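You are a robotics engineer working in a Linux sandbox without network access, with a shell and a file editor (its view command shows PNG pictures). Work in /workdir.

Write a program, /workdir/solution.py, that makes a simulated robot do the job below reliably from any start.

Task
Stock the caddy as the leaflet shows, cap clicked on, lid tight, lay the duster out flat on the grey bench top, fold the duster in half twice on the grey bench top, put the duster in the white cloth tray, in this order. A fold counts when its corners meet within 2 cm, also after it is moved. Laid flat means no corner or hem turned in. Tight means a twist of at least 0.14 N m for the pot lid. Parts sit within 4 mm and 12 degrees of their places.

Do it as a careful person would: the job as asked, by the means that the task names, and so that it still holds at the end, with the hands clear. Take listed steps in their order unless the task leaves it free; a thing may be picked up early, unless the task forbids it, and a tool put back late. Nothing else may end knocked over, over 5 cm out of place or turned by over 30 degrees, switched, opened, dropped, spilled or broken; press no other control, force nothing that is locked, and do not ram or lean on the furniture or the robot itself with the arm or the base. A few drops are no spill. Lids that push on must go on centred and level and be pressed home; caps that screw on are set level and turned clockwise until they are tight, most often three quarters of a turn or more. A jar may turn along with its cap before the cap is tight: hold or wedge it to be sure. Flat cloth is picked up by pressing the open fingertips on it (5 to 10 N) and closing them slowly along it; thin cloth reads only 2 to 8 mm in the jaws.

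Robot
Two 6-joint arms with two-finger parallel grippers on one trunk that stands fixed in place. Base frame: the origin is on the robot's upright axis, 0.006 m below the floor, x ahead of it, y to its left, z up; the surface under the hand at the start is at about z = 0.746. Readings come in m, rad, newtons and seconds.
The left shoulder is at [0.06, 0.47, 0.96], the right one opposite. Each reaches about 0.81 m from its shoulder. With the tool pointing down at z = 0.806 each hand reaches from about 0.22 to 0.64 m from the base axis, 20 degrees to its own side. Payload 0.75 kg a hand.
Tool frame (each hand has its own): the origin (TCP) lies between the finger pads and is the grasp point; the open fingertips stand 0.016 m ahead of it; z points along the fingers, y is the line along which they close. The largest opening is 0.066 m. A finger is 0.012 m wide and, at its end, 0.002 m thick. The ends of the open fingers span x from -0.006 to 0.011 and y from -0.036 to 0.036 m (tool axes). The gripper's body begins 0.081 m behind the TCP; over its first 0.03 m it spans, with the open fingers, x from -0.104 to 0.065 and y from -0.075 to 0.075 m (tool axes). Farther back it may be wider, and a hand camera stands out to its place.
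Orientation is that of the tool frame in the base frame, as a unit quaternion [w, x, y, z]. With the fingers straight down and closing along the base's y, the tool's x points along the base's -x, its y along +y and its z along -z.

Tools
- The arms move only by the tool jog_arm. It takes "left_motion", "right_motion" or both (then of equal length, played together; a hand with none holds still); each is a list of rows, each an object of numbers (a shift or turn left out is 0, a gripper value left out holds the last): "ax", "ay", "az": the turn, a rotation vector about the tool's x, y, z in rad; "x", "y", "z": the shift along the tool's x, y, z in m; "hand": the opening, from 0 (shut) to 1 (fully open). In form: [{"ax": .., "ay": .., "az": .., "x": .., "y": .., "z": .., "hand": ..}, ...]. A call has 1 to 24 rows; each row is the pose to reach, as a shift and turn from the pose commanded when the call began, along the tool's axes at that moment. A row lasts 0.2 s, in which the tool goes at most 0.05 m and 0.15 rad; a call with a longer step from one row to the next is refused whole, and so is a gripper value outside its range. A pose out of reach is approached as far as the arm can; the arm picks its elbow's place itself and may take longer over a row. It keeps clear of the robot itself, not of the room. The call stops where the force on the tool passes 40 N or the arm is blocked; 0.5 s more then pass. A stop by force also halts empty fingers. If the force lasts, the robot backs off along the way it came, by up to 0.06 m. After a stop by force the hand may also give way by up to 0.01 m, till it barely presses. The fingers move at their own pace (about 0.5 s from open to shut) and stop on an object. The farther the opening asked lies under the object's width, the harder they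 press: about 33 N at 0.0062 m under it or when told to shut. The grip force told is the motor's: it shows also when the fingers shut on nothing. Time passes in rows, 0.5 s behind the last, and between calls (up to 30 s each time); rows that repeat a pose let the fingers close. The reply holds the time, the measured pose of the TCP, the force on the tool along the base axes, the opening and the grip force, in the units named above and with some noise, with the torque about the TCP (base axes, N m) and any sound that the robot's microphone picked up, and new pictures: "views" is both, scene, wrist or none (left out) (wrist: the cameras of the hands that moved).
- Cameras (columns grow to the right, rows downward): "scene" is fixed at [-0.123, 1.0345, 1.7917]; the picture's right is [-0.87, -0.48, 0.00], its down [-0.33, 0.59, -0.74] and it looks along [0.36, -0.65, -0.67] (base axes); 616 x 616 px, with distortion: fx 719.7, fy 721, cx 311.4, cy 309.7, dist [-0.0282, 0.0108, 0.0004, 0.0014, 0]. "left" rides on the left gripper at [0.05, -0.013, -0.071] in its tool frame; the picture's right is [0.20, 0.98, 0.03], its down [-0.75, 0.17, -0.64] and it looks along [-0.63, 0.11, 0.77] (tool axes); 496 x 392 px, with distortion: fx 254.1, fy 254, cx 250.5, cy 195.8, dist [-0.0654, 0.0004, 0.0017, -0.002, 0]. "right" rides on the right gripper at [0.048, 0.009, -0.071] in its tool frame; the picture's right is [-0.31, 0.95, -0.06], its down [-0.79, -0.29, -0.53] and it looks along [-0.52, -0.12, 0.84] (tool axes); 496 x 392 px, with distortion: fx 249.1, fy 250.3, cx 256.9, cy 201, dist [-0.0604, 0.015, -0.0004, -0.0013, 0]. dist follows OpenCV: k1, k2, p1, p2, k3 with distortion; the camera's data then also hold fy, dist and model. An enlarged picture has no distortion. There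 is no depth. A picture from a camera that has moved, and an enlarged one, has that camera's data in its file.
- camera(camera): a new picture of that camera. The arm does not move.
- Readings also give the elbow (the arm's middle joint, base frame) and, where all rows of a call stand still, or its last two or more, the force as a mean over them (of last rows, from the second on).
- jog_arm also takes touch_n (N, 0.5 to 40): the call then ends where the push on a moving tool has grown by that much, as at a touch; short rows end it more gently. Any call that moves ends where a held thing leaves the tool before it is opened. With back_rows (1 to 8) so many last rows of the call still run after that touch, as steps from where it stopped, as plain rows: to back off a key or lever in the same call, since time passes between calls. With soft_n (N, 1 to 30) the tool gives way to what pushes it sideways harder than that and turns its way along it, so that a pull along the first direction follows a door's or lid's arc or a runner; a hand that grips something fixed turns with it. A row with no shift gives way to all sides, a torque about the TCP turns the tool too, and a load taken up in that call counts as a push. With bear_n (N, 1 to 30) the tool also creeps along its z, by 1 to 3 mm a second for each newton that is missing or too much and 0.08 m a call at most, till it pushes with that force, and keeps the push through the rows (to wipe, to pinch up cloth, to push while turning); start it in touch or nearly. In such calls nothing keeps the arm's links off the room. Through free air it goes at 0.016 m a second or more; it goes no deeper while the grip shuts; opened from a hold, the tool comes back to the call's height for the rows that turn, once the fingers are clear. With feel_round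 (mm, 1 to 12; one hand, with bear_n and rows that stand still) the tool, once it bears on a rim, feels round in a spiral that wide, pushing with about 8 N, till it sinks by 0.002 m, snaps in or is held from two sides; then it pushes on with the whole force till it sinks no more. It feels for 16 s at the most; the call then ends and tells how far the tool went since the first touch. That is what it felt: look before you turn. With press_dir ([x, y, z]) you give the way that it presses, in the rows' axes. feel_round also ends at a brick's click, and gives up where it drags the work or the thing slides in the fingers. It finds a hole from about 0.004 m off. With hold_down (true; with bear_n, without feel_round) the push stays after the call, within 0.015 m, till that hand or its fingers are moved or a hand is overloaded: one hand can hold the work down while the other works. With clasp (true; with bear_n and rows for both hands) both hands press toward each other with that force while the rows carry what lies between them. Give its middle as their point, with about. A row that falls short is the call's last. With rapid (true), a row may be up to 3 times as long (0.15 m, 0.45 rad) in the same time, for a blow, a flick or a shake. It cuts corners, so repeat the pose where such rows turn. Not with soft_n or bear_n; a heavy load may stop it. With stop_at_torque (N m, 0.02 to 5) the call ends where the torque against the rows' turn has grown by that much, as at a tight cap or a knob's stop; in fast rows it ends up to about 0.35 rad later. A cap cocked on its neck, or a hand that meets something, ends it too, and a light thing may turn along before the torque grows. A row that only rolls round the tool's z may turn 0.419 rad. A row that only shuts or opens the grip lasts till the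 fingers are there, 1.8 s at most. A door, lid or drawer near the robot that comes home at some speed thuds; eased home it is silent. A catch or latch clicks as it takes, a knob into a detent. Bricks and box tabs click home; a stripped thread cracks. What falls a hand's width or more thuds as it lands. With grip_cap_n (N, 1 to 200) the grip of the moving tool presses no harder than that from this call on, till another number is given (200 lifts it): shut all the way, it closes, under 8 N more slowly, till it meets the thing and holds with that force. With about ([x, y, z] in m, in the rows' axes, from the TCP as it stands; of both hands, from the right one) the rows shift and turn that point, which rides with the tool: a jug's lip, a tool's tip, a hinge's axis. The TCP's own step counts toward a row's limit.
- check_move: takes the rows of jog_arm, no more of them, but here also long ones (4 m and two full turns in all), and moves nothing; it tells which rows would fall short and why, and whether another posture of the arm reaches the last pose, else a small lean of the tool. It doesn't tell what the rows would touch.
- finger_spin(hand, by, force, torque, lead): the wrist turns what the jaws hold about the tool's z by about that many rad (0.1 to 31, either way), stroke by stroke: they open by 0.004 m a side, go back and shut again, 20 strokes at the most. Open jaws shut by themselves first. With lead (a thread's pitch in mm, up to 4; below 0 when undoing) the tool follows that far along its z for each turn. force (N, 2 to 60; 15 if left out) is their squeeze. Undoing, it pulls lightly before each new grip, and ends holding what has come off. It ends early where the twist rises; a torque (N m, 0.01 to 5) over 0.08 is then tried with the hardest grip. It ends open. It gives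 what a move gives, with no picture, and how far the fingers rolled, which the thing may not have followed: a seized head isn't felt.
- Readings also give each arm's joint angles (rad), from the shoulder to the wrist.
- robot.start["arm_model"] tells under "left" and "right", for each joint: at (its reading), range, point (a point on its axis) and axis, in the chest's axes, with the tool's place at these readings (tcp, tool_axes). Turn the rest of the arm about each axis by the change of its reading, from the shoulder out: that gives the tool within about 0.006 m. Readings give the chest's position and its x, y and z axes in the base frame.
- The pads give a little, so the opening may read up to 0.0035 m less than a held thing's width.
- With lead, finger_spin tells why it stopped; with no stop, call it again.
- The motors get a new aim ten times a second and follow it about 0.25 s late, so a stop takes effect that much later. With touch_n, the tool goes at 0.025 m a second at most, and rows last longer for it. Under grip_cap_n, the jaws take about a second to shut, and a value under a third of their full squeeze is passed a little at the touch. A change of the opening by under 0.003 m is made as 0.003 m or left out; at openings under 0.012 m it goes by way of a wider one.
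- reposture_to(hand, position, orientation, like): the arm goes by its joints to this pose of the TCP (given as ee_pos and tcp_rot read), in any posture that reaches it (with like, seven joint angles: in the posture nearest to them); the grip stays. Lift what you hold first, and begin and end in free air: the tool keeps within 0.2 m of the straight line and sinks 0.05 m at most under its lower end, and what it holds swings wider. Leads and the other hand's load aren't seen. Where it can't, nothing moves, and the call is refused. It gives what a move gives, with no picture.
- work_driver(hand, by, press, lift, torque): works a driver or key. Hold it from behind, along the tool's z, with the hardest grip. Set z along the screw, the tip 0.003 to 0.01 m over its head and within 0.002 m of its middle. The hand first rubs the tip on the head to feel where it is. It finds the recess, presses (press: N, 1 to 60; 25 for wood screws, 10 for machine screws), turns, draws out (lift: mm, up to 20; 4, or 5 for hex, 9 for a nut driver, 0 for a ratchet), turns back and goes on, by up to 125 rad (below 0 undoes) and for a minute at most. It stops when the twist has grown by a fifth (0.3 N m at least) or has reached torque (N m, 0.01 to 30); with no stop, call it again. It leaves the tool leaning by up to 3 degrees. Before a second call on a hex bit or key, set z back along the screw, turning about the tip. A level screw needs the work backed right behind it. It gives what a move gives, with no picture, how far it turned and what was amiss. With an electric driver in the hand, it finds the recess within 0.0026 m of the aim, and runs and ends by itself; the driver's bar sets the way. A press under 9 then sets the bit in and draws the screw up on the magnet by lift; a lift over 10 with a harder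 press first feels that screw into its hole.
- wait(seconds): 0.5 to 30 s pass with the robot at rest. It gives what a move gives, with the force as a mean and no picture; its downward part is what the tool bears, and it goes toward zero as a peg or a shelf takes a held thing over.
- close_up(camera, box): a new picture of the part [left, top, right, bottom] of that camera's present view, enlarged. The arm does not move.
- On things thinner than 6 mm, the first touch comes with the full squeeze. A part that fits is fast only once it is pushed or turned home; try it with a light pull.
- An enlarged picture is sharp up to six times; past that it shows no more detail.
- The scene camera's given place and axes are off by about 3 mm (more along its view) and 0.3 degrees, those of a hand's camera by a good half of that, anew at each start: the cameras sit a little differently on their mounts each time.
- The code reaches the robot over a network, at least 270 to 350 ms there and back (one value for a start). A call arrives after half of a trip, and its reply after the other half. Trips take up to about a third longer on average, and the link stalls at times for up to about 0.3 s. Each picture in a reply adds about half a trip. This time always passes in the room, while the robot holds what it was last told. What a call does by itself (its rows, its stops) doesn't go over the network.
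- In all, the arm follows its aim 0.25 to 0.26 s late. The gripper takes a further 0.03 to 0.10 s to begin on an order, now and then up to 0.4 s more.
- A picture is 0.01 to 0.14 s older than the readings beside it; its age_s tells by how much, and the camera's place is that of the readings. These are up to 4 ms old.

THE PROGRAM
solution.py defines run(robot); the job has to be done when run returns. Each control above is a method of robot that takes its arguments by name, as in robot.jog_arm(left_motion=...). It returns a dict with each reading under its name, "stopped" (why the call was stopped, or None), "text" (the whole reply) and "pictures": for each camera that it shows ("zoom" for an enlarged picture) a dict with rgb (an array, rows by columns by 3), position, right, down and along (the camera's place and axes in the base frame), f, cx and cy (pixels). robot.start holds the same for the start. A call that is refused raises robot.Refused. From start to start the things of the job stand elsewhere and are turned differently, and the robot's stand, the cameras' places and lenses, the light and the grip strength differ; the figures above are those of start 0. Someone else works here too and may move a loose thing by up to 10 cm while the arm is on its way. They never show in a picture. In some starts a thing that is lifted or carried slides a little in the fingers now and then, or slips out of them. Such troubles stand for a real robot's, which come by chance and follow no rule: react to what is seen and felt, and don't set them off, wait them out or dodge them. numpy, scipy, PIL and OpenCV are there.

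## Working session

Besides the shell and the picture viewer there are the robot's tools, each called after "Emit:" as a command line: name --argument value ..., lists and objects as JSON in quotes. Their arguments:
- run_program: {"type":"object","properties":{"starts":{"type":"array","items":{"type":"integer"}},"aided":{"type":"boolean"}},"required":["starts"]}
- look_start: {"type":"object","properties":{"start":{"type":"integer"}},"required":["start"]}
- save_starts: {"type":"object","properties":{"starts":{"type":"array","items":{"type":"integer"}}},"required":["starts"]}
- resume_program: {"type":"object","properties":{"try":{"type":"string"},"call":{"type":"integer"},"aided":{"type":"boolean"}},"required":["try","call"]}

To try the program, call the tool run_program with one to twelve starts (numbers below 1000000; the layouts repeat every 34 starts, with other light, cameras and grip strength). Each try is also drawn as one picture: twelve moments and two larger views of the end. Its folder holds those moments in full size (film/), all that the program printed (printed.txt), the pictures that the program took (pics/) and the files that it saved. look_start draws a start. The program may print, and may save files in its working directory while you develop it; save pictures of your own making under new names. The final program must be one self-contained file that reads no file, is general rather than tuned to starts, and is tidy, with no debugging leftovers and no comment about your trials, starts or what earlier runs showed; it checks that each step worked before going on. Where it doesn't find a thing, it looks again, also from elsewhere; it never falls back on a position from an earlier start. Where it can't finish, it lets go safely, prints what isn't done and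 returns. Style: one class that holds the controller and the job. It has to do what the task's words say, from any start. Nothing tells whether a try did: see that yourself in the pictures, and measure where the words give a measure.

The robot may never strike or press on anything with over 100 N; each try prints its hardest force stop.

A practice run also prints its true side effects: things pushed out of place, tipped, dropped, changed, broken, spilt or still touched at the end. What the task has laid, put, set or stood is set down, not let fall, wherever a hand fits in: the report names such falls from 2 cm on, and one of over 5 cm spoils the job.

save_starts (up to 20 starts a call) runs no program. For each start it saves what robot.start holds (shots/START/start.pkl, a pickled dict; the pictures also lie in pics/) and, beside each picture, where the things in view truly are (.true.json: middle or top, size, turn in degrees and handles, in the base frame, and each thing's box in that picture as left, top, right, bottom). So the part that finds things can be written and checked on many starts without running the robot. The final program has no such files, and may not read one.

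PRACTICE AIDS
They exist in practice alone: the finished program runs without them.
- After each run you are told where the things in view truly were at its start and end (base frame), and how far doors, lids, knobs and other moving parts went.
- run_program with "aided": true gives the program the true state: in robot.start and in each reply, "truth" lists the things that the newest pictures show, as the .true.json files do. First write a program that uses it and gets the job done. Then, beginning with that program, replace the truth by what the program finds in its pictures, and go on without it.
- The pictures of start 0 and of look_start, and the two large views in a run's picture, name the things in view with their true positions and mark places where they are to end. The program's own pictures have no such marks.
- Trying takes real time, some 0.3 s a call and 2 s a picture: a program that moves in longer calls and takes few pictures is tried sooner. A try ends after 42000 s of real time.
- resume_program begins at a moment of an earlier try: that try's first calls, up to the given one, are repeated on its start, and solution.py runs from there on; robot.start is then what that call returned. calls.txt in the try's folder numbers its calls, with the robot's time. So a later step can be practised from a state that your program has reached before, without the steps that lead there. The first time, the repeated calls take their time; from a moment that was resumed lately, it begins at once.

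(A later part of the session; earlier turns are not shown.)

View /workdir/tmp/o.png

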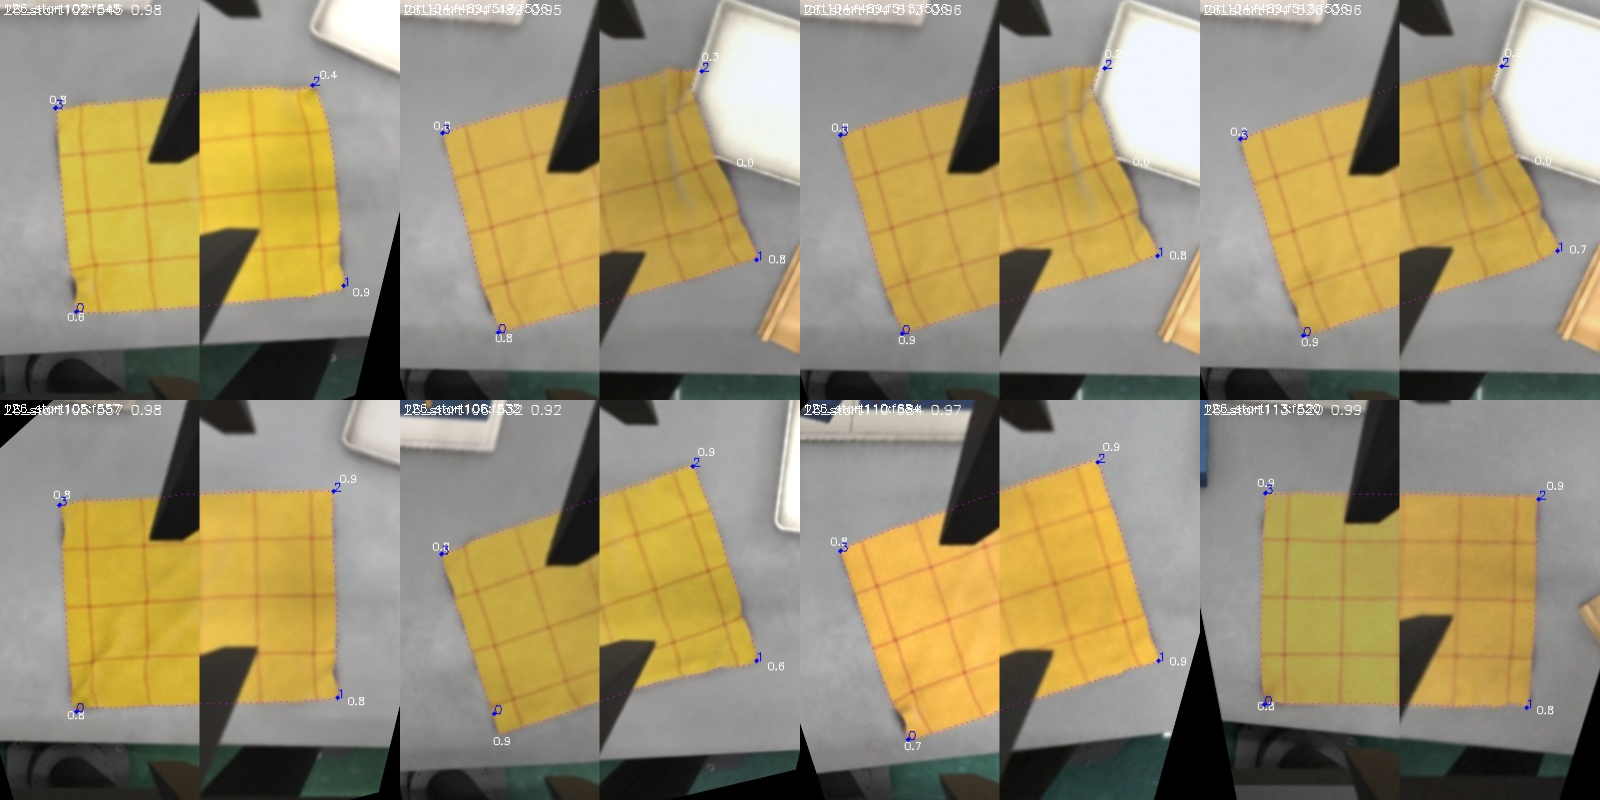

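```bash
cd /workdir && export PYTHONPATH=$PYTHONPATH:.; bash tmp/n.sh '126*' '\] site|\] tray' 120; cat tmp/t11.py; python dev/show.py distance_to bench_margin; python tmp/show.py 2 700 $(ls runs/126_start104/film/* | tail -1) 126_start104:f536
```

```text
== 126_start102
[409 794.0] tray 0.8928 ([-5.4, -3.7, -0.5], -114.0, 0) 66.4191
[409 794.0] site 2.0431 [ 0.04 0.06 -0. ] [ 0.42 -0.01 0.74] 0.1
[425 820.4] site 1.5058 [0. 0. 0.] [ 0.42 -0.01 0.74] 0.1
== 126_start103
[407 781.3] tray 0.576 ([1.5, -1.4, 0.5], -106.0, 0) 73.5996
[407 781.3] site 10.6396 [ 0.08 0.14 -0. ] [0.41 0.08 0.73] 0.0
[423 806.1] site 9.2113 [0. 0. 0.] [0.42 0.08 0.73] 0.0
[615 1181.3] tray 0.4858 ([1.2, -1.5, 0.5], -106.0, 0) 73.4163
== 126_start104
[391 756.6] tray 0.9623 ([3.0, -0.6, -0.5], -108.0, 0) 71.9699
[391 756.6] site 10.2307 [-0.03 0.19 0. ] [ 0.44 -0.11 0.73] 0.3
[407 783.8] site 9.3388 [0. 0. 0.] [ 0.44 -0.11 0.73] 0.3
== 126_start105
[404 753.9] tray 0.5438 ([0.4, -0.3, 0.5], -108.0, 0) 72.174
[404 753.9] site 1.6519 [ 0.04 0.12 -0. ] [ 0.42 -0.02 0.75] 0.1
[420 779.9] site 0.9004 [0. 0. 0.] [ 0.42 -0.04 0.75] 0.0
== 126_start106
[353 657.6] tray 1.2453 ([-1.0, -0.4, -0.5], -97.0, 0) 82.7531
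[353 657.6] site 3.3781 [ 0.03 0.1 -0. ] [ 0.46 -0.1 0.75] 0.3
[369 682.3] site 2.546 [0. 0. 0.] [ 0.46 -0.1 0.75] 0.3
== 126_start107
[428 845.8] tray 1.0975 ([-0.5, -0.2, -0.5], -101.0, 0) 79.6152
[428 845.8] site 7.9065 [-0.01 0.07 -0. ] [ 0.42 -0.02 0.74] 0.0
[428 845.8] site 8.2832 [-0.02 0.07 -0. ] [ 0.42 -0.02 0.74] 0.0
[428 845.8] site 8.8422 [ 0.03 0.03 -0. ] [ 0.42 -0.08 0.74] 0.0
[444 874.7] site 6.6458 [-0.01 0.04 -0. ] [ 0.42 -0.02 0.74] 0.0
[460 904.6] site 6.8925 [0. 0. 0.] [ 0.42 -0.04 0.74] 0.0
== 126_start108
== 126_start109
[420 766.6] tray 0.7433 ([-5.6, -1.2, -0.5], -91.0, 0) 89.0439
[420 766.6] site 4.8243 [ 0.08 0.17 -0. ] [ 0.44 -0.08 0.73] 0.1
[420 766.6] site 5.3095 [ 0.05 0.18 -0. ] [ 0.44 -0.08 0.73] 0.1
[420 766.6] site 5.7523 [ 0.02 0.19 -0. ] [ 0.46 -0.1 0.73] 0.1
[420 766.6] site 5.8851 [ 0.09 0.14 -0. ] [ 0.44 -0.1 0.73] 0.1
[420 766.6] site 6.2214 [ 0.06 0.15 -0. ] [ 0.46 -0.11 0.73] 0.2
[420 766.6] site 6.6476 [ 0.04 0.15 -0. ] [ 0.46 -0.11 0.73] 0.2
[420 766.6] site 7.2454 [ 0.02 0.16 -0. ] [ 0.46 -0.11 0.73] 0.2
[420 766.6] site 8.2693 [ 0.07 0.11 -0. ] [ 0.46 -0.11 0.73] 0.2
[420 766.6] site 8.6736 [ 0.05 0.12 -0. ] [ 0.46 -0.11 0.73] 0.2
[420 766.6] site 9.2858 [ 0.03 0.13 -0. ] [ 0.46 -0.11 0.73] 0.2
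[420 766.6] site 9.957 [ 0.01 0.13 -0. ] [ 0.44 -0.11 0.73] 0.0
[420 766.6] site 11.9732 [ 0.07 0.08 -0. ] [ 0.44 -0.11 0.73] 0.2
[436 794.0] site 4.1702 [-0. 0.13 -0. ] [ 0.46 -0.08 0.73] 0.1
[452 819.0] site 3.0002 [0. 0. 0.] [ 0.46 -0.08 0.73] 0.1
== 126_start110
[564 1044.7] tray 0.7153 ([2.6, 0.7, -0.5], -98.0, 0) 82.2536
[564 1044.7] site 8.1362 [ 0.04 0.12 -0. ] [ 0.44 -0.17 0.75] 0.3
[581 1075.9] site 7.5361 [0. 0. 0.] [ 0.44 -0.17 0.75] 0.3
== 126_start111
[361 688.8] tray 0.8963 ([-6.7, -1.0, -0.5], -108.0, 0) 71.8711
[361 688.8] site 2.3907 [-0.12 0.05 -0. ] [0.47 0.02 0.75] -0.1
[377 714.2] site 1.596 [0. 0. 0.] [0.47 0.02 0.75] -0.1
[564 1091.2] tray 0.6002 ([-6.9, -1.1, -0.5], -108.0, 0) 72.011
== 126_start112
[411 798.3] tray 0.7343 ([-5.1, -2.2, -0.5], -72.0, 0) 108.4941
[411 798.3] site 6.0246 [ 0.03 0.09 -0. ] [ 0.42 -0.01 0.73] 0.1
[427 823.1] site 4.574 [0. 0. 0.] [ 0.42 -0.01 0.73] 0.1
== 126_start113
[397 726.9] tray 0.303 ([5.2, -1.5, 0.5], -117.0, 0) -117.7758
[397 726.9] site 6.1456 [ 0.03 0.1 -0. ] [0.41 0.04 0.75] 0.0
[413 750.4] site 5.5542 [0. 0. 0.] [0.41 0.04 0.75] 0.0
[633 1163.6] tray 0.3474 ([5.4, -1.3, 0.5], -117.0, 0) -117.8425
from tmp.lay4 import *
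import time
last={int(r.split('start')[1])%34:r for r in RUNS};ims=[]
for k,r in last.items():
    if len(sys.argv)>1 and str(k) not in sys.argv[1:]: continue
    j=state(r,'site');j.folds=0;j.note=lambda *a:0;t=time.time();j.stocker='left'
    j.__dict__.setdefault('caddy_home',j.caddy0[1]);j.move_caddy(j.caddy_home);n=[]
    for left in range(3,-1,-1):
        tow=j.choose_site(j.tows() if left else ())
        if not tow: break
        j.move_caddy(j.towed(*tow[:2]));n.append(round(length(tow[1]),2))
    t=time.time()-t
    near={h:j.site@pose(np.eye(3),[-.136,-.177*SENSE[h],0]) for h in HANDS}
    S=[*ENTRY,*j.arc(),*j.arc()[-1]+LEAVING[3:]]
    R={h:np.array([j.side_room(h,near[h],s) for s in S]) for h in HANDS}
    j.folds=1;ex=[]
    try: f=j.folding_place(carry(j.site,.068*EX));ex=[carry(f,box_corners((.354,.136,0))[:4])];f=f[:2,3].round(2)
    except Exception as e: f=e
    print(k,[float(x) for x in n],[(''.join(str(round(s*10)) for s in R[h][:,1]),int(R[h][:,0].min()*1e3)) for h in HANDS],f,round(t,1))
    ims.append(draw(j,f'{k} {r}',ex))
sheet(ims)
def distance_to(name, frame, points):
    """How far points are from a thing; below zero inside it."""
    x, y, z = carry(inverse(frame), points).T
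    if name in RADIUS:
        radius = RADIUS[name] + 0.001 * (name in BARS)
        if name == "oil":
            radius = np.interp(z, (0.06, 0.072, 0.081, 0.084), (radius, 0.009, 0.009, 0.005))
        gaps = [np.hypot(x, y) - radius, z - HEIGHT[name], -z]
    elif name == "leaflet":
        slope = unit(LEAFLET_RISE)
        gaps = [np.abs(x) - LEAFLET_WIDTH / 2, z * slope[1] - y * slope[2] - 0.005, z - LEAFLET_RISE[2]]
    else:
        size = BOXES[name]
        gaps = [np.abs(x) - size[0] / 2, np.abs(y) - size[1] / 2, z - size[2]]
        if name == "rest":
            gaps[2] = np.clip(np.abs(np.abs(x) - RAIL_AT) - REST_RAIL[0] / 2, gaps[2], z - REST_PLATE[2])
        elif name == "tray":
            gaps[2] = np.clip(-np.maximum(*gaps[:2]) - 0.004, gaps[2], z - 0.004)
    return np.linalg.norm(np.maximum(gaps, 0), axis=0) + np.minimum(np.max(gaps, 0), 0)
    def bench_margin(self, spots):
        """How far places lie inside the bench's edges."""
        x, y, _ = np.moveaxis(carry(inverse(self.bench), spots), -1, 0)
        return np.minimum(-outside_box(x, y, BENCH_SIZE) - 0.01, spots[..., 0] - PLATFORM_EDGE - 0.04)
```

```bash
cd /workdir && export PYTHONPATH=$PYTHONPATH:.; cat tmp/lay4.py; cat > tmp/t22.py <<'EOF'
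from dev.util import *
import re
# where does the laid duster end, relative to the site?
for r in sorted(glob.glob('runs/126*'))+sorted(glob.glob('runs/117*')):
    try: j=state(r[5:],'site')
    except Exception: continue
    rim=carry(j.site,even_ring(box_corners(DUSTER_SIZE)[:4],.01))+.003*UP
    s=r[5:]+' '+' '.join(f'{n[:4]} {distance_to(n,j.place[n],rim).min()*1e3:.0f}' for n in ('tray','rest','leaflet','caddy') if n in j.place)+' | ';side=0
    for l in open(r+'/notes.txt'):
        if ' grips ' in l: side=l.split('grips')[1].split()[0]
        if ' cloth area' in l and '[[' in l and float(re.search(r'\| \(([\d.]+)',l)[1])>.93:
            c=carry(inverse(j.site),np.array(eval(re.search(r'\[\[.*\]\]',l)[0]),float)/1000)[:,:2]
            if np.ptp(c[:,1])>.33: s+=f'{side}:{(c.mean(0)*1000).round().astype(int)} '
    print(s)
EOF
python tmp/t22.py
```

```text
from dev.util import *
def draw(j,tag,extra=()):
    S=330;im=np.full((190,400,3),255,np.uint8);P=lambda p:np.c_[200-np.asarray(p)[:,1]*S,190-(np.asarray(p)[:,0]-.17)*S].astype(np.int32)
    cv2.polylines(im,[P(carry(j.bench,box_corners((*BENCH_SIZE,0))[:4]))],True,(150,150,150))
    for n,c in (('caddy',(255,0,0)),('tray',(0,0,0)),('rest',(0,100,160))):
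        if n in j.place: cv2.polylines(im,[P(carry(j.place[n],box_corners(BOXES[n])[:4]))],True,c)
    if getattr(j,'caddy_home',None) is not None: cv2.polylines(im,[P(carry(j.caddy_home,box_corners(CADDY_SIZE)[:4]))],True,(255,200,200))
    if 'leaflet' in j.place: cv2.polylines(im,[P(carry(j.place['leaflet'],[[-.21,0,0],[.21,0,0],[.21,.146,0],[-.21,.146,0]]))],True,(0,160,0))
    cv2.polylines(im,[P(carry(j.site,box_corners(DUSTER_SIZE)[:4]))],True,(0,200,255),2)
    for e in extra: cv2.polylines(im,[P(e)],True,(0,0,255))
    cv2.putText(im,tag,(3,12),0,.45,(0,0,255));im[-1]=0;im[:,-1]=0
    return im
def sheet(ims,cols=4):
    while len(ims)%cols: ims.append(ims[0]*0)
    cv2.imwrite('tmp/o.png',np.vstack([np.hstack(ims[i:i+cols]) for i in range(0,len(ims),cols)]))
RUNS=sorted({f.split('/')[1] for f in glob.glob('runs/0[89]*/state_*site.pkl')},key=lambda r:(int(r.split('start')[1])%34,r))
if __name__=='__main__':
    last={int(r.split('start')[1])%34:r for r in RUNS}
    sheet([draw(state(r,'site'),f'{k} {r}') for k,r in last.items()])
126_start102 tray 37 rest 89 leaf 91 cadd 158 | -1:[-5  5] 
126_start103 tray 143 rest 52 leaf 78 cadd 34 | -1:[-14   7] 1:[-20  -1] 
126_start104 tray -2 rest 47 leaf 89 cadd 114 | -1:[-10   0] -1:[-8 -1] -1:[-10   0] 
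126_start105 tray 46 rest 117 leaf 82 cadd 135 | -1:[-13   0] 
126_start106 tray 66 rest 97 leaf 71 cadd 139 | 
126_start107 tray 10 rest 114 leaf 103 cadd 81 | 
126_start109 tray 94 rest 102 leaf 74 cadd 119 | 
126_start110 tray 130 rest 179 leaf 55 cadd 71 | -1:[-11  -3] -1:[-4 -3] 
126_start111 tray 94 rest 63 leaf 106 cadd 145 | -1:[-8 14] 
126_start112 tray 73 rest 61 leaf 107 cadd 57 | 
126_start113 tray 137 rest 56 leaf 70 cadd 73 | 1:[-24   1] 
117_start101 tray 32 rest 152 leaf 116 cadd 158 | 
117_start69 tray 48 rest -3 leaf 66 cadd 93 | -1:[-4 13] 1:[-27  12] 
117_start76 tray 66 rest 151 leaf 58 cadd 149 | -1:[-13   8] 
117_start80 tray 87 rest 102 leaf 83 cadd 107 | 1:[-25  -3] 
117_start81 tray 41 rest 123 leaf 116 cadd 116 | -1:[-6  2] 1:[-21   0] 1:[-34  -3] 1:[-20   4] 
117_start84 tray 25 rest 138 leaf 132 cadd 102 | -1:[-11   5] 1:[ -9 -13] 
117_start86 tray 105 rest 69 leaf 123 cadd 97 | -1:[ 0 -1] 
117_start89 tray 83 rest 40 leaf 89 cadd 102 | 1:[-14  -8] 
117_start92 tray 29 rest 159 leaf 49 cadd 127 | 1:[-21   1] 
117_start93 tray 75 rest 148 leaf 125 cadd 126 | -1:[-12  15] 
117_start98 tray 22 rest 96 leaf 125 cadd 101 | -1:[-7  5] 
```

```bash
cd /workdir && export PYTHONPATH=$PYTHONPATH:.; cat > tmp/e.py <<'EOF'
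from dev.ed import *
C='src/70_cloth.py'; S='src/60_stock.py'; J='src/90_job.py'
sub(C,'''        fingers, wrists = (placed(''','''        laid = placed([even_ring(box_corners(DUSTER_SIZE + 0.016 * EX)[:4], 0.024) - 0.014 * EX])
        fingers, wrists = (placed(''')
sub(C,'''        crowded = (sum(0.6 * crowding(name, self.place[name], points, 0.06) for points in (rims, fingers)
''','''        crowded = (sum(weight * crowding(name, self.place[name], points, enough)
                       for weight, points, enough in ((0.6, rims, 0.06), (0.6, fingers, 0.06), (5, laid, 0.025))
''')
# pulls
sub(C,'''        for (index, goal), hand in itertools.product(jobs, HANDS):
            inward = unit(rim[index - 15] + rim[(index + 15) % len(rim)] - 2 * rim[index])
            spot = rim[index] + 0.014 * inward
            options += [(merit + 10 * length(goal - spot) - 0.5 * abs(path[0][:3, 1] @ inward), hand, path[0], goal - spot)
                        for merit, path in self.stances(hand, spot, ANY_WAY, [pose(np.eye(3), part * (goal - spot)) for part in (0.5, 1.0)])
                        if not pinned or SENSE[hand] * (spot - rim.mean(0))[1] < 0]
''','''        for share, (index, goal), hand in itertools.product((1.0, 0.6, 0.3), jobs, HANDS):
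            if share < 1 and any(length(option[3]) > 0.04 for option in options):
                break
            inward = unit(rim[index - 15] + rim[(index + 15) % len(rim)] - 2 * rim[index])
            spot = rim[index] + 0.014 * inward
            move = share * (goal - spot)
            options += [(merit + 10 * length(move) + (length(move) > 0.04) - 0.5 * abs(path[0][:3, 1] @ inward), hand, path[0], move)
                        for merit, path in self.stances(hand, spot, ANY_WAY, [pose(np.eye(3), part * move) for part in (0.5, 1.0)])]
''')
sub(C,'''        _, hand, tips, move = max(options, key=lambda option: option[0])
''','''        _, hand, tips, move = max(options, key=lambda option: option[0] - pinned * 0.4 * np.sign(SENSE[option[1]] * option[3][1]))
''')
sub(C,'return 0.0008 < self.width(hand) < 0.02','return 0.00125 < self.width(hand) < 0.02')
sub(C,'self.span() > max(reached + 0.008, span - 0.0105)','self.span() > max(reached + 0.0108, span - 0.0075)')
sub(C,'''            for hand, aside in zip(HANDS, centre + [(-0.135, 0.125, 0.0), (0.015, -0.125, 0.0)]):''',
'''            apart = 0.125 if self.hangs and not self.pulls else 0.08
            for hand, aside in zip(HANDS, centre + [(-0.135, apart, 0.0), (0.015, -apart, 0.0)]):''')
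put(C,'hover_over','''    def standby(self, hand):
        """A posture that leaves the site to the other arm."""
        return self.resting_posture(hand, away_from=carry(self.site, box_corners((0.3, 0.36, 0.3))))

    def hover_over(self, stances, width, beside=False):
        """Go to some poses of the fingertips; a hand that goes alone sends the other away, unless it is to work beside it."""
        goals = {hand: self.posture(hand, self.within_reach(hand, tips[:3, :3], tips[:3, 3])) for hand, tips in stances.items()}
        goals.update({hand: self.standby(hand) for hand in HANDS if hand not in stances and not beside})
        self.go(goals, dict.fromkeys(stances, width))
''')
sub(C,'self.go({hand: self.resting_posture(hand, away_from=carry(self.site, box_corners((0.3, 0.3, 0.3))))}, {})','self.go({hand: self.standby(hand)}, {})')
sub(S,'''> 0.003), lookouts[0])
        self.travel(hand, self.posture(hand, lookout), OPENING)
        self.sight(hand, name)
''','''> 0.003), None)
        if lookout is not None:
            self.travel(hand, self.posture(hand, lookout), OPENING)
        if lookout is not None or self.hover(hand, self.extent(name).mean(0), 0.22):
            self.sight(hand, name)
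''')
sub(S,'        if np.abs(self.posture(hand, tool) - self.q[hand]).max() > 0.8:','        if lookout is None or np.abs(self.posture(hand, tool) - self.q[hand]).max() > 0.8:')
sub(J,'''                self.slide(hand, self.within_reach(hand, tool[:3, :3], flat(tips) + (self.level + 0.17) * UP))
''','''                raised = self.within_reach(hand, tool[:3, :3], flat(tips) + (self.level + 0.17) * UP)
                if self.tips(OTHER[hand])[2, 3] > self.level + 0.19:
                    self.make_room(hand, [self.posture(hand, raised)])
                self.slide(hand, raised)
''')
EOF
python tmp/e.py; python build.py -; python dev/show.py hover arm_gap park
sed -i "s#runs/0\[89\]\*/state#runs/[01][8912]*/state#" tmp/lay4.py
python - <<'EOF'
s=open('tmp/t11.py').read()
s=s.replace("    print(k,","    rim=carry(j.site,even_ring(box_corners(DUSTER_SIZE)[:4],.01)-.012*EX)+.003*UP\n    print(k,[int(distance_to(n,j.place[n],rim).min()*1e3) for n in ('tray','rest','leaflet','caddy') if n in j.place],")
open('tmp/t11.py','w').write(s)
EOF
timeout 570 python tmp/t11.py
```

```text
UNKNOWN in_tool
unused: {'work'} set()
    def hover(self, hand, target, distance, yaw=0.0):
        q = self.outlook(hand, target, distance, yaw)
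        if q is not None:
            self.travel(hand, q, OPENING)
        return q is not None
    def arm_gap(self, postures):
        left, right = (self.arm_spine(hand, postures[hand]) for hand in HANDS)
        return (length(left[:, None, :3] - right[:, :3]) - left[:, 3:] - right[:, 3]).min()
    def park(self, points):
        """Take both arms out of the scene camera's way to some points."""
        goals = {hand: self.resting_posture(hand, points) for hand in HANDS}
        if any(np.abs(q - self.q[hand]).max() > 0.05 for hand, q in goals.items()):
            self.go(goals, {hand: OPENING for hand in HANDS if not self.held[hand]})
0 [47, 89, 101, 158] [0.07] [('00000000000000000000000', 18), ('00011000100000000000000', 9)] [0.44 0.  ] 1.2
1 [143, 51, 101, 48] [0.16] [('02110000000000000000020', 9), ('00211111000000000000000', 10)] [0.45 0.  ] 1.5
2 [22, 121, 118, 59] [0.07, 0.25] [('12100000000000000000210', 11), ('00000000000000000000100', 12)] [0.42 0.  ] 3.8
3 [55, 122, 99, 112] [0.13] [('00000000000000000000000', 47), ('00000000000000000000000', 26)] [0.44 0.  ] 1.3
4 [65, 90, 81, 132] [0.1] [('00000000000000000300000', 20), ('03432200000000000000200', 10)] [0.44 0.  ] 1.7
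5 [24, 129, 113, 52] [0.04] [('02200000000000000000000', 9), ('00000000000000000000000', 14)] [0.45 0.  ] 2.3
6 [91, 56, 106, 89] [] [('00000000000000000000000', 21), ('00211111000000000000000', 9)] [0.45 0.  ] 0.8
7 [94, 101, 84, 107] [0.1, 0.1] [('00000000000000000000000', 43), ('00000000000000000000100', 10)] [0.47 0.  ] 5.8
8 [129, 174, 65, 83] [0.13] [('00000000000000011010000', 21), ('00000000000000000000000', 20)] [ 0.44 -0.05] 1.1
9 [94, 63, 116, 142] [0.13] [('00100000000004440000000', 10), ('00000001100000000000000', 9)] [0.47 0.  ] 1.1
10 [75, 61, 117, 58] [0.1] [('02000000000000000000000', 9), ('00321011100000000000100', 9)] [0.44 0.  ] 1.3
11 [136, 55, 80, 78] [0.1] [('00000000000000000000000', 18), ('00422010100000000000000', 9)] [0.4 0. ] 1.1
12 [87, 101, 93, 144] [0.13, 0.04, 0.04] [('00000000000000000000000', 52), ('00000000000000000000100', 10)] [0.44 0.  ] 2.9
13 [48, 139, 98, 124] [0.13] [('00111000000000000000002', 10), ('01122100000000000000000', 9)] [0.44 0.05] 1.5
14 [30, 116, 97, 93] [0.07] [('00000000000000000000000', 36), ('00000000000000000000100', 12)] [0.45 0.  ] 1.3
15 [59, 113, 116, 138] [0.1] [('00000000000000000000000', 56), ('00000000000000000000000', 14)] [0.44 0.  ] 1.1
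16 [35, 138, 142, 114] [0.13] [('00000000000000000000000', 61), ('00000000000000000000000', 16)] [0.47 0.  ] 1.3
17 [102, 206, 146, 175] [] [('00000000000000000000000', 33), ('00000000000000000000100', 16)] [0.47 0.  ] 0.3
18 [105, 69, 133, 75] [0.13] [('00000000000000000000000', 29), ('00110100100000000000000', 10)] [0.48 0.  ] 0.9
19 [105, 129, 114, 98] [0.13] [('00000000000000000000000', 47), ('01222000000000000000000', 12)] [0.45 0.  ] 1.2
20 [68, 173, 131, 97] [0.19, 0.04] [('00000000000000000000000', 46), ('01000000000000000000200', 14)] [0.45 0.  ] 1.3
21 [88, 39, 99, 104] [] [('00000000000000000000001', 12), ('03432111100000000000000', 9)] [0.44 0.  ] 0.3
22 [37, 77, 127, 88] [0.1] [('00000000000000000000012', 10), ('00000000100000000000100', 15)] [0.44 0.  ] 1.7
23 [124, 77, 122, 115] [0.16] [('00000000000000000000000', 60), ('00000001100000000000000', 16)] [0.45 0.  ] 1.1
24 [41, 159, 59, 141] [0.19, 0.1] [('00000000000000000000000', 22), ('00000000000000000000000', 41)] [0.44 0.  ] 3.5
25 [74, 148, 135, 136] [0.13] [('00000000000000000000000', 44), ('00000000000000000000100', 12)] [0.45 0.  ] 1.5
27 [66, 88, 105, 120] [0.04] [('00000000000000000000000', 35), ('00011000000000000000100', 9)] [0.45 0.  ] 1.2
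28 [33, 79, 82, 147] [0.16] [('00000000000000000000000', 40), ('00011001100000000000000', 9)] [0.42 0.  ] 1.4
30 [55, 151, 133, 159] [0.13, 0.04, 0.16] [('00111000000000000000000', 13), ('00000000000000000000000', 18)] [0.48 0.  ] 3.1
32 [113, 60, 92, 64] [0.16] [('01100000000000000000000', 12), ('00100011000000000000000', 9)] [0.47 0.  ] 1.2
33 [43, 152, 126, 155] [0.16] [('00000000000000000000000', 23), ('00000000000000000000000', 31)] [0.47 0.  ] 1.9
```

```bash
cd /workdir && export PYTHONPATH=$PYTHONPATH:.; cat > tmp/e.py <<'EOF'
from dev.ed import *
sub('src/70_cloth.py','pair = pinned and self.pair_up(','pair = pinned and SENSE[hand] * move[1] < 0 and self.pair_up(')
EOF
python tmp/e.py; cat > tmp/t23.py <<'EOF'
from dev.util import *
import re
bad=[];good=[]
for r in sorted(glob.glob('runs/126*'))+sorted(glob.glob('runs/117*')):
    N=[m for l in open(r+'/notes.txt') for m in [re.search(r'\[(\d+) .*pinch (\w+) 0.036 4.5 ([\d.]+).*lean ([\d.]+)',l)] if m]
    if not N: continue
    V=views(r[5:]);L={e['n']:e for e in pickle.load(open(r+'/log.pkl','rb'))};j=state(r[5:],'site')
    for m in N:
        n,h,w=int(m[1]),m[2],float(m[3]);k=max(k for k in V if k<n and V[k][1]['args']['camera']==h)
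        t=min(i for i in L if i>k and L[i]['control']=='jog_arm')+1
        T=L[t]['tool'][h]@pose(np.eye(3),TIPS);c=flat(T[:3,3])+(j.level+.002)*UP
        if w>.0013 and len(good)>=16: continue
        im=topdown(load(V[k]),c,.05,.0005);P=lambda p:(int((.05-p[1]+c[1])/.0005),int((.05-p[0]+c[0])/.0005))
        for s in (-1,1): cv2.line(im,P(carry(T,[-.004,s*.019,0])),P(carry(T,[.004,s*.019,0])),(255,0,0),2)
        F=np.array(L[t+1]['reply'][h+'_wrist_force']);z=(L[t+1]['tool'][h]@pose(np.eye(3),TIPS))[2,3]-j.level
        cv2.putText(im,f'{r[14:]} {n}{h[0]} {w} l{m[4][:4]}',(2,12),0,.4,(0,0,0));cv2.putText(im,f'F{F[2]:.1f} z{z*1e3:.1f} z0 {(T[2,3]-j.level)*1e3:.1f}',(2,195),0,.4,(0,0,0))
        (good if w>.0013 else bad).append(im[:200,:200])
ims=bad+[bad[0]*0]*(-len(bad)%8)+good
cv2.imwrite('tmp/o.png',np.vstack([np.hstack(ims[i:i+8]) for i in range(0,len(ims),8)]))
EOF
python tmp/t23.py
```

```text
(no output)
```

View /workdir/tmp/o.png

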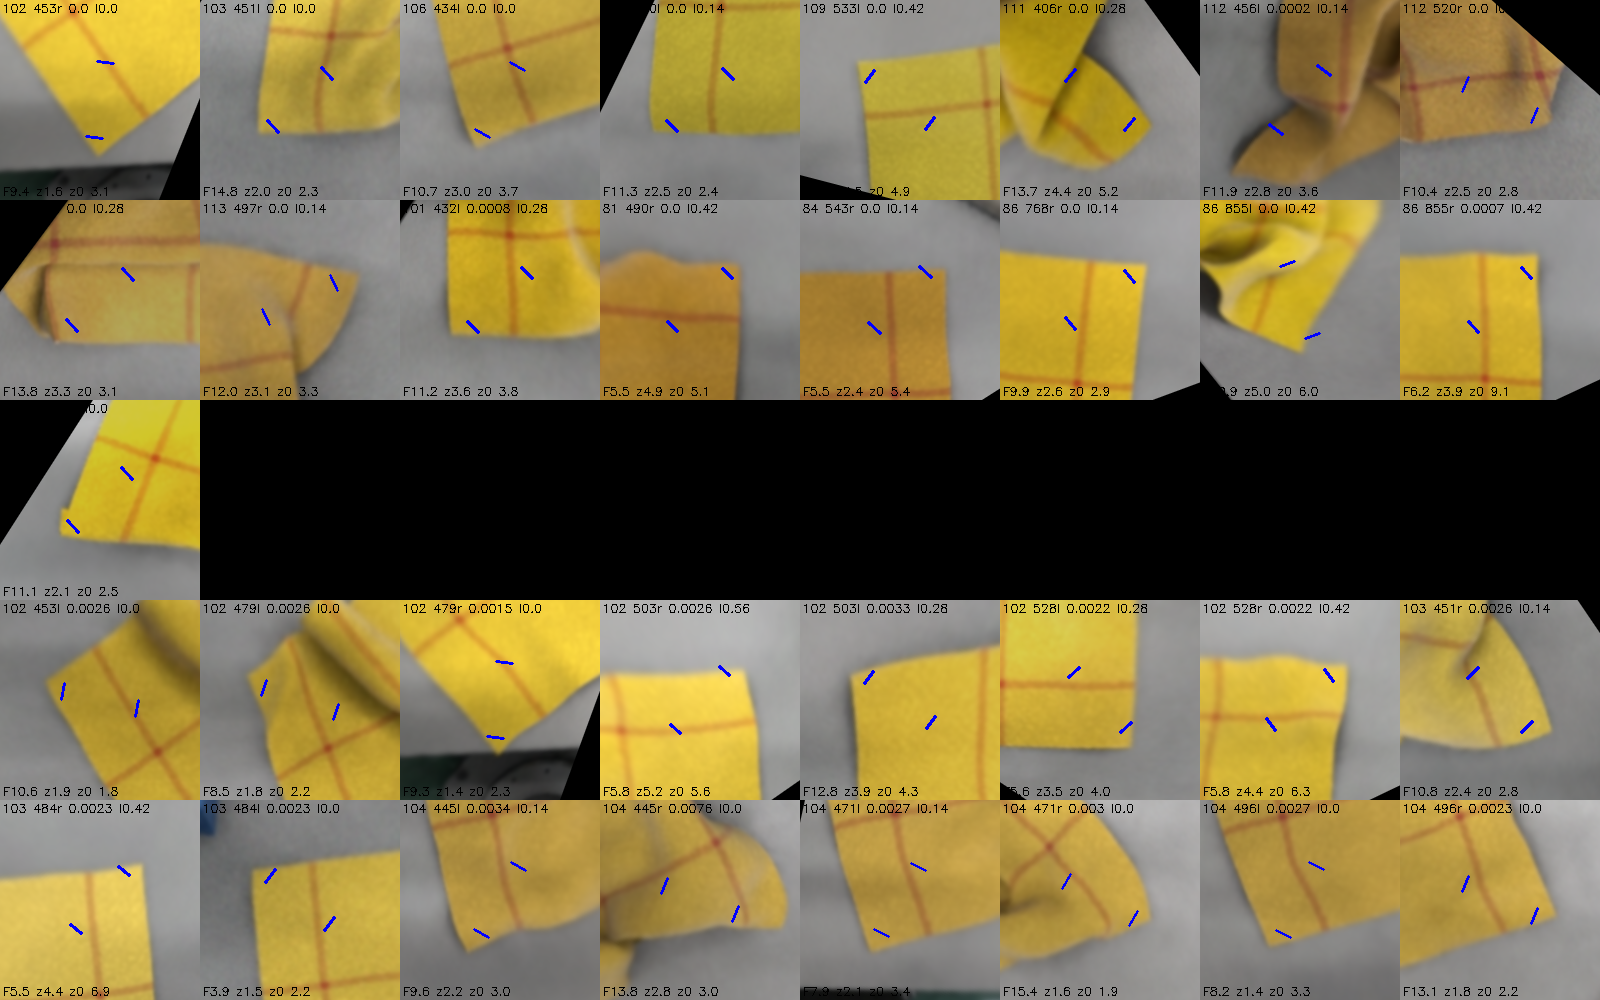

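```bash
cd /workdir && export PYTHONPATH=$PYTHONPATH:.; cat > tmp/t24.py <<'EOF'
import glob,re,numpy as np,collections
c=collections.Counter();W={0:[],1:[]};D={0:[],1:[]}
for r in sorted(glob.glob('runs/096*')+glob.glob('runs/117*')+glob.glob('runs/126*')):
    P={};held={}
    for l in open(r+'/notes.txt'):
        m=re.search(r'pinch (\w+) (0.036 4.5|0.042 6.5|0.048 8.5) ([\d.]+) \[.*?\] \[.*?\] \[(.*?)\]',l)
        if m:
            if m[2][:5]=='0.036': P[m[1]]=[]
            P[m[1]].append((float(m[3]),np.array(m[4].split(),float)))
        if 'SNAP pinched' in l:
            o=np.array(eval(re.search(r'\[\[.*?\]\]',l)[0]),float);held={}
            for h,p in P.items():
                d=np.linalg.norm(o[:,:2]-p[0][1],axis=1);k=d.argmin()%2 if d.min()<40 else 'x'
                c[k,'tries',len(p)]+=1;held[h]=(k,len(p),p[-1][0],int(d.min()))
                if k!='x': W[k].append(p[-1][0]);D[k].append(d.min())
        if 'SNAP down' in l: held={}
        if 'FAILED' in l and held:
            print(r[5:],l.strip()[:90],held);held={}
print(sorted(c.items(),key=str))
for k in W: print(k,np.percentile(W[k],[5,25,50,75]),np.percentile(D[k],[5,25,50,75,95]))
EOF
python tmp/t24.py | sed 's/np.int64//g'
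```

```text
096_start44 [524 982.7] FAILED fold_duster stopped in row 7 (left hand): the held thing left the tool; {'left': ((0), 1, 0.0018, 15), 'right': ((1), 1, 0.0022, 13)}
096_start48 [569 1049.5] FAILED fold_duster stopped in row 8 (right hand): the held thing left the too {'left': ((0), 1, 0.0035, 3), 'right': ((0), 1, 0.0022, 7)}
096_start55 [427 802.7] FAILED fold_duster stopped in row 24 (left hand): the held thing left the tool {'left': ((0), 2, 0.0021, 15), 'right': ((1), 1, 0.0035, 30)}
096_start57 [593 1116.6] FAILED fold_duster the duster slipped out of the fingers {'left': ((0), 2, 0.0014, 20), 'right': ((1), 1, 0.0024, 11)}
117_start101 [439 850.2] FAILED fold_duster the duster slipped out of the fingers {'left': ((0), 2, 0.0022, 15), 'right': ((1), 1, 0.0039, 11)}
117_start69 [545 1047.3] FAILED fold_duster stopped in row 20 (right hand): the held thing left the to {'left': ((1), 1, 0.0022, 11), 'right': ((0), 1, 0.0022, 13)}
117_start69 [588 1128.2] FAILED fold_duster stopped in row 4 (right hand): the held thing left the too {'left': ((1), 1, 0.003, 34), 'right': ((0), 1, 0.0018, 35)}
117_start86 [775 1362.1] FAILED fold_duster the duster slipped out of the fingers {'left': ((1), 1, 0.0024, 10), 'right': ((0), 2, 0.0019, 24)}
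117_start93 [458 894.6] FAILED fold_duster stopped in row 3 (right hand): the held thing left the tool {'left': ((0), 1, 0.0018, 11), 'right': ('x', 1, 0.0051, 41)}
126_start105 [458 857.5] FAILED fold_duster stopped in row 3 (left hand): the held thing left the tool; {'left': ((0), 1, 0.0022, 11), 'right': ((1), 1, 0.0022, 18)}
126_start106 [467 875.1] FAILED fold_duster stopped in row 11 (left hand): the held thing left the tool {'right': ((1), 1, 0.0037, 28), 'left': ((0), 1, 0.0019, 4)}
126_start109 [493 899.9] FAILED fold_duster stopped in row 9 (left hand): the held thing left the tool; {'left': ((0), 3, 0.0022, 11), 'right': ((1), 1, 0.0025, 11)}
126_start112 [463 901.9] FAILED fold_duster the duster slipped out of the fingers {'left': ('x', 2, 0.0019, 79), 'right': ((1), 1, 0.0026, 13)}
[(('x', 'tries', 1), 28), (('x', 'tries', 2), 4), (((0), 'tries', 1), 138), (((0), 'tries', 2), 14), (((0), 'tries', 3), 9), (((1), 'tries', 1), 159), (((1), 'tries', 2), 1), (((1), 'tries', 3), 1)]
0 [0.0018 0.0021 0.0023 0.0026] [ 3.58853731  7.9903254  11.28937554 15.28407341 23.93779021]
1 [0.0021 0.0023 0.0025 0.0029] [ 5.68898058 11.14452332 13.45030111 16.92504062 29.02065816]
```

```bash
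cd /workdir && export PYTHONPATH=$PYTHONPATH:.; cat > tmp/e.py <<'EOF'
from dev.ed import *
C='src/70_cloth.py'
put(C,'pinch','''    def pinch(self, stances, width, force, outward):
        """Take hold of flat cloth; a hand that gets too little tries again, harder and with its inner finger farther in.

        Gives the stances in which the hands end, and the widest opening that it took.
        """
        empty = stances
        for more, firm in ((0.0, 0.00225), (1.5, 0.00195), (3.0, 0.0)):
            self.touch_down(self.raised(empty, 0.0, outward, width / 2), width)
            self.gather(empty, width, force + more, outward)
            stances = {**stances, **empty}
            empty = {hand: tips for hand, tips in empty.items() if not firm < self.width(hand) < 0.02}
            if not (empty and firm):
                break
            self.stroke(empty, np.linspace(0, width, 5), 2.0, outward)
            wider = min(0.011, OPENING - width)
            empty = self.raised(empty, 0.0, {hand: way + unit(way) for hand, way in outward.items()}, -0.55 * wider)
            width += wider
        self.check_hold(stances)
        return stances, width
''')
sub(C,'''        """Lift the duster by two corners and stretch the hem between them; gives the span of the hands."""
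        self.hem = stances, outward, side
        self.pinch(self.take_aim(stances, rim), 0.036, 4.5, {hand: 1.5 * way for hand, way in outward.items()})
''','''        """Lift the duster by the corners that the hands have pinched, and stretch the hem; gives the span of the hands."""
''')
sub(C,'def hang(self, rim, stances, outward, side):','def hang(self, stances, side):')
sub(C,'''        self.folds, self.hangs, self.pulls = 0, self.hangs + 1, 0
        span = self.hang(rim, *grips)
''','''        stances, outward, side = grips
        self.pulls += 1
        stances = self.take_aim(stances, rim)
        self.hem, self.folds, self.hangs, self.pulls = grips, 0, self.hangs + 1, 0
        stances, gathered = self.pinch(stances, 0.036, 4.5, {hand: 1.5 * way for hand, way in outward.items()})
        span = self.hang(stances, side)
''')
sub(C,'line = self.hem_line(grips[2], depth)','line = self.hem_line(side, depth)')
sub(C,'self.lay_hem(line, span, LAYING)','self.lay_hem(line, span, min(gathered + 0.006, OPENING))')
sub(C,'''    def lay_hem(self, line, span, stops):
        """Bring the held hem by way of some stops down to a line, its corners trailing outward, and stroke them out."""
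        self.sweep([*(self.hem_poses(line, span, *stop) for stop in [*stops, (0.002, 0.028, 0.1, 0.25)]),''','''    def lay_hem(self, line, span, width):
        """Bring the held hem down to a line, its corners trailing outward, and stroke them out by so much."""
        self.sweep([*(self.hem_poses(line, span, *stop) for stop in LAYING),''')
sub(C,'np.r_[0, np.linspace(0, 0.042, 7), 0.042], 3.0, ways)','np.r_[0, np.linspace(0, width, 7), width], 3.0, ways)')
sub(C,'self.raised(ends, 0.07, ways, 0.021)','self.raised(ends, 0.07, ways, width / 2)')
sub('src/10_head.py','(0.025, 0.055, 0.5, 0.18)]','(0.025, 0.055, 0.5, 0.18), (0.002, 0.028, 0.1, 0.25)]')
EOF
python tmp/e.py; cat > tmp/y6.py <<'EOF'
def experiment(j):
    V['limit']=4200
    p=j.pinch;R=np.random.default_rng()
    j.pinch=lambda s,w,f,o:p(s,float(R.choice([.036,.044])) if w==.036 else w,f,o) if 0 else q(s,w,f,o)
    def q(s,w,f,o):
        if w==.036 and R.random()<.5: s=j.raised(s,0.,{h:v+unit(v) for h,v in o.items()},-.55*.008);w=.044
        return p(s,w,f,o)
    j.pinch=q
    j.work()
EOF
python build.py tmp/y6.py
```

```text
UNKNOWN in_tool
unused: {'work'} set()
```

```bash
cd /workdir && cat tmp/y6.py && wc -l src/*.py solution.py && ls
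```

```text
def experiment(j):
    V['limit']=4200
    p=j.pinch;R=np.random.default_rng()
    j.pinch=lambda s,w,f,o:p(s,float(R.choice([.036,.044])) if w==.036 else w,f,o) if 0 else q(s,w,f,o)
    def q(s,w,f,o):
        if w==.036 and R.random()<.5: s=j.raised(s,0.,{h:v+unit(v) for h,v in o.items()},-.55*.008);w=.044
        return p(s,w,f,o)
    j.pinch=q
    j.work()
   307 src/10_head.py
   451 src/20_vision.py
   194 src/30_control.py
   108 src/35_plan.py
   234 src/40_look.py
   187 src/50_find.py
   540 src/60_stock.py
   881 src/70_cloth.py
   119 src/90_job.py
  3134 solution.py
  6155 total
build.py
dev
pics
py
runs
shots
solution.py
src
src_bak_059
src_bak_075
src_bak_082
src_bak_084
src_bak_087
src_bak_092
src_bak_093
src_bak_095
src_bak_095b
src_bak_103
src_bak_108
src_bak_117
src_bak_124
start0
tmp
```

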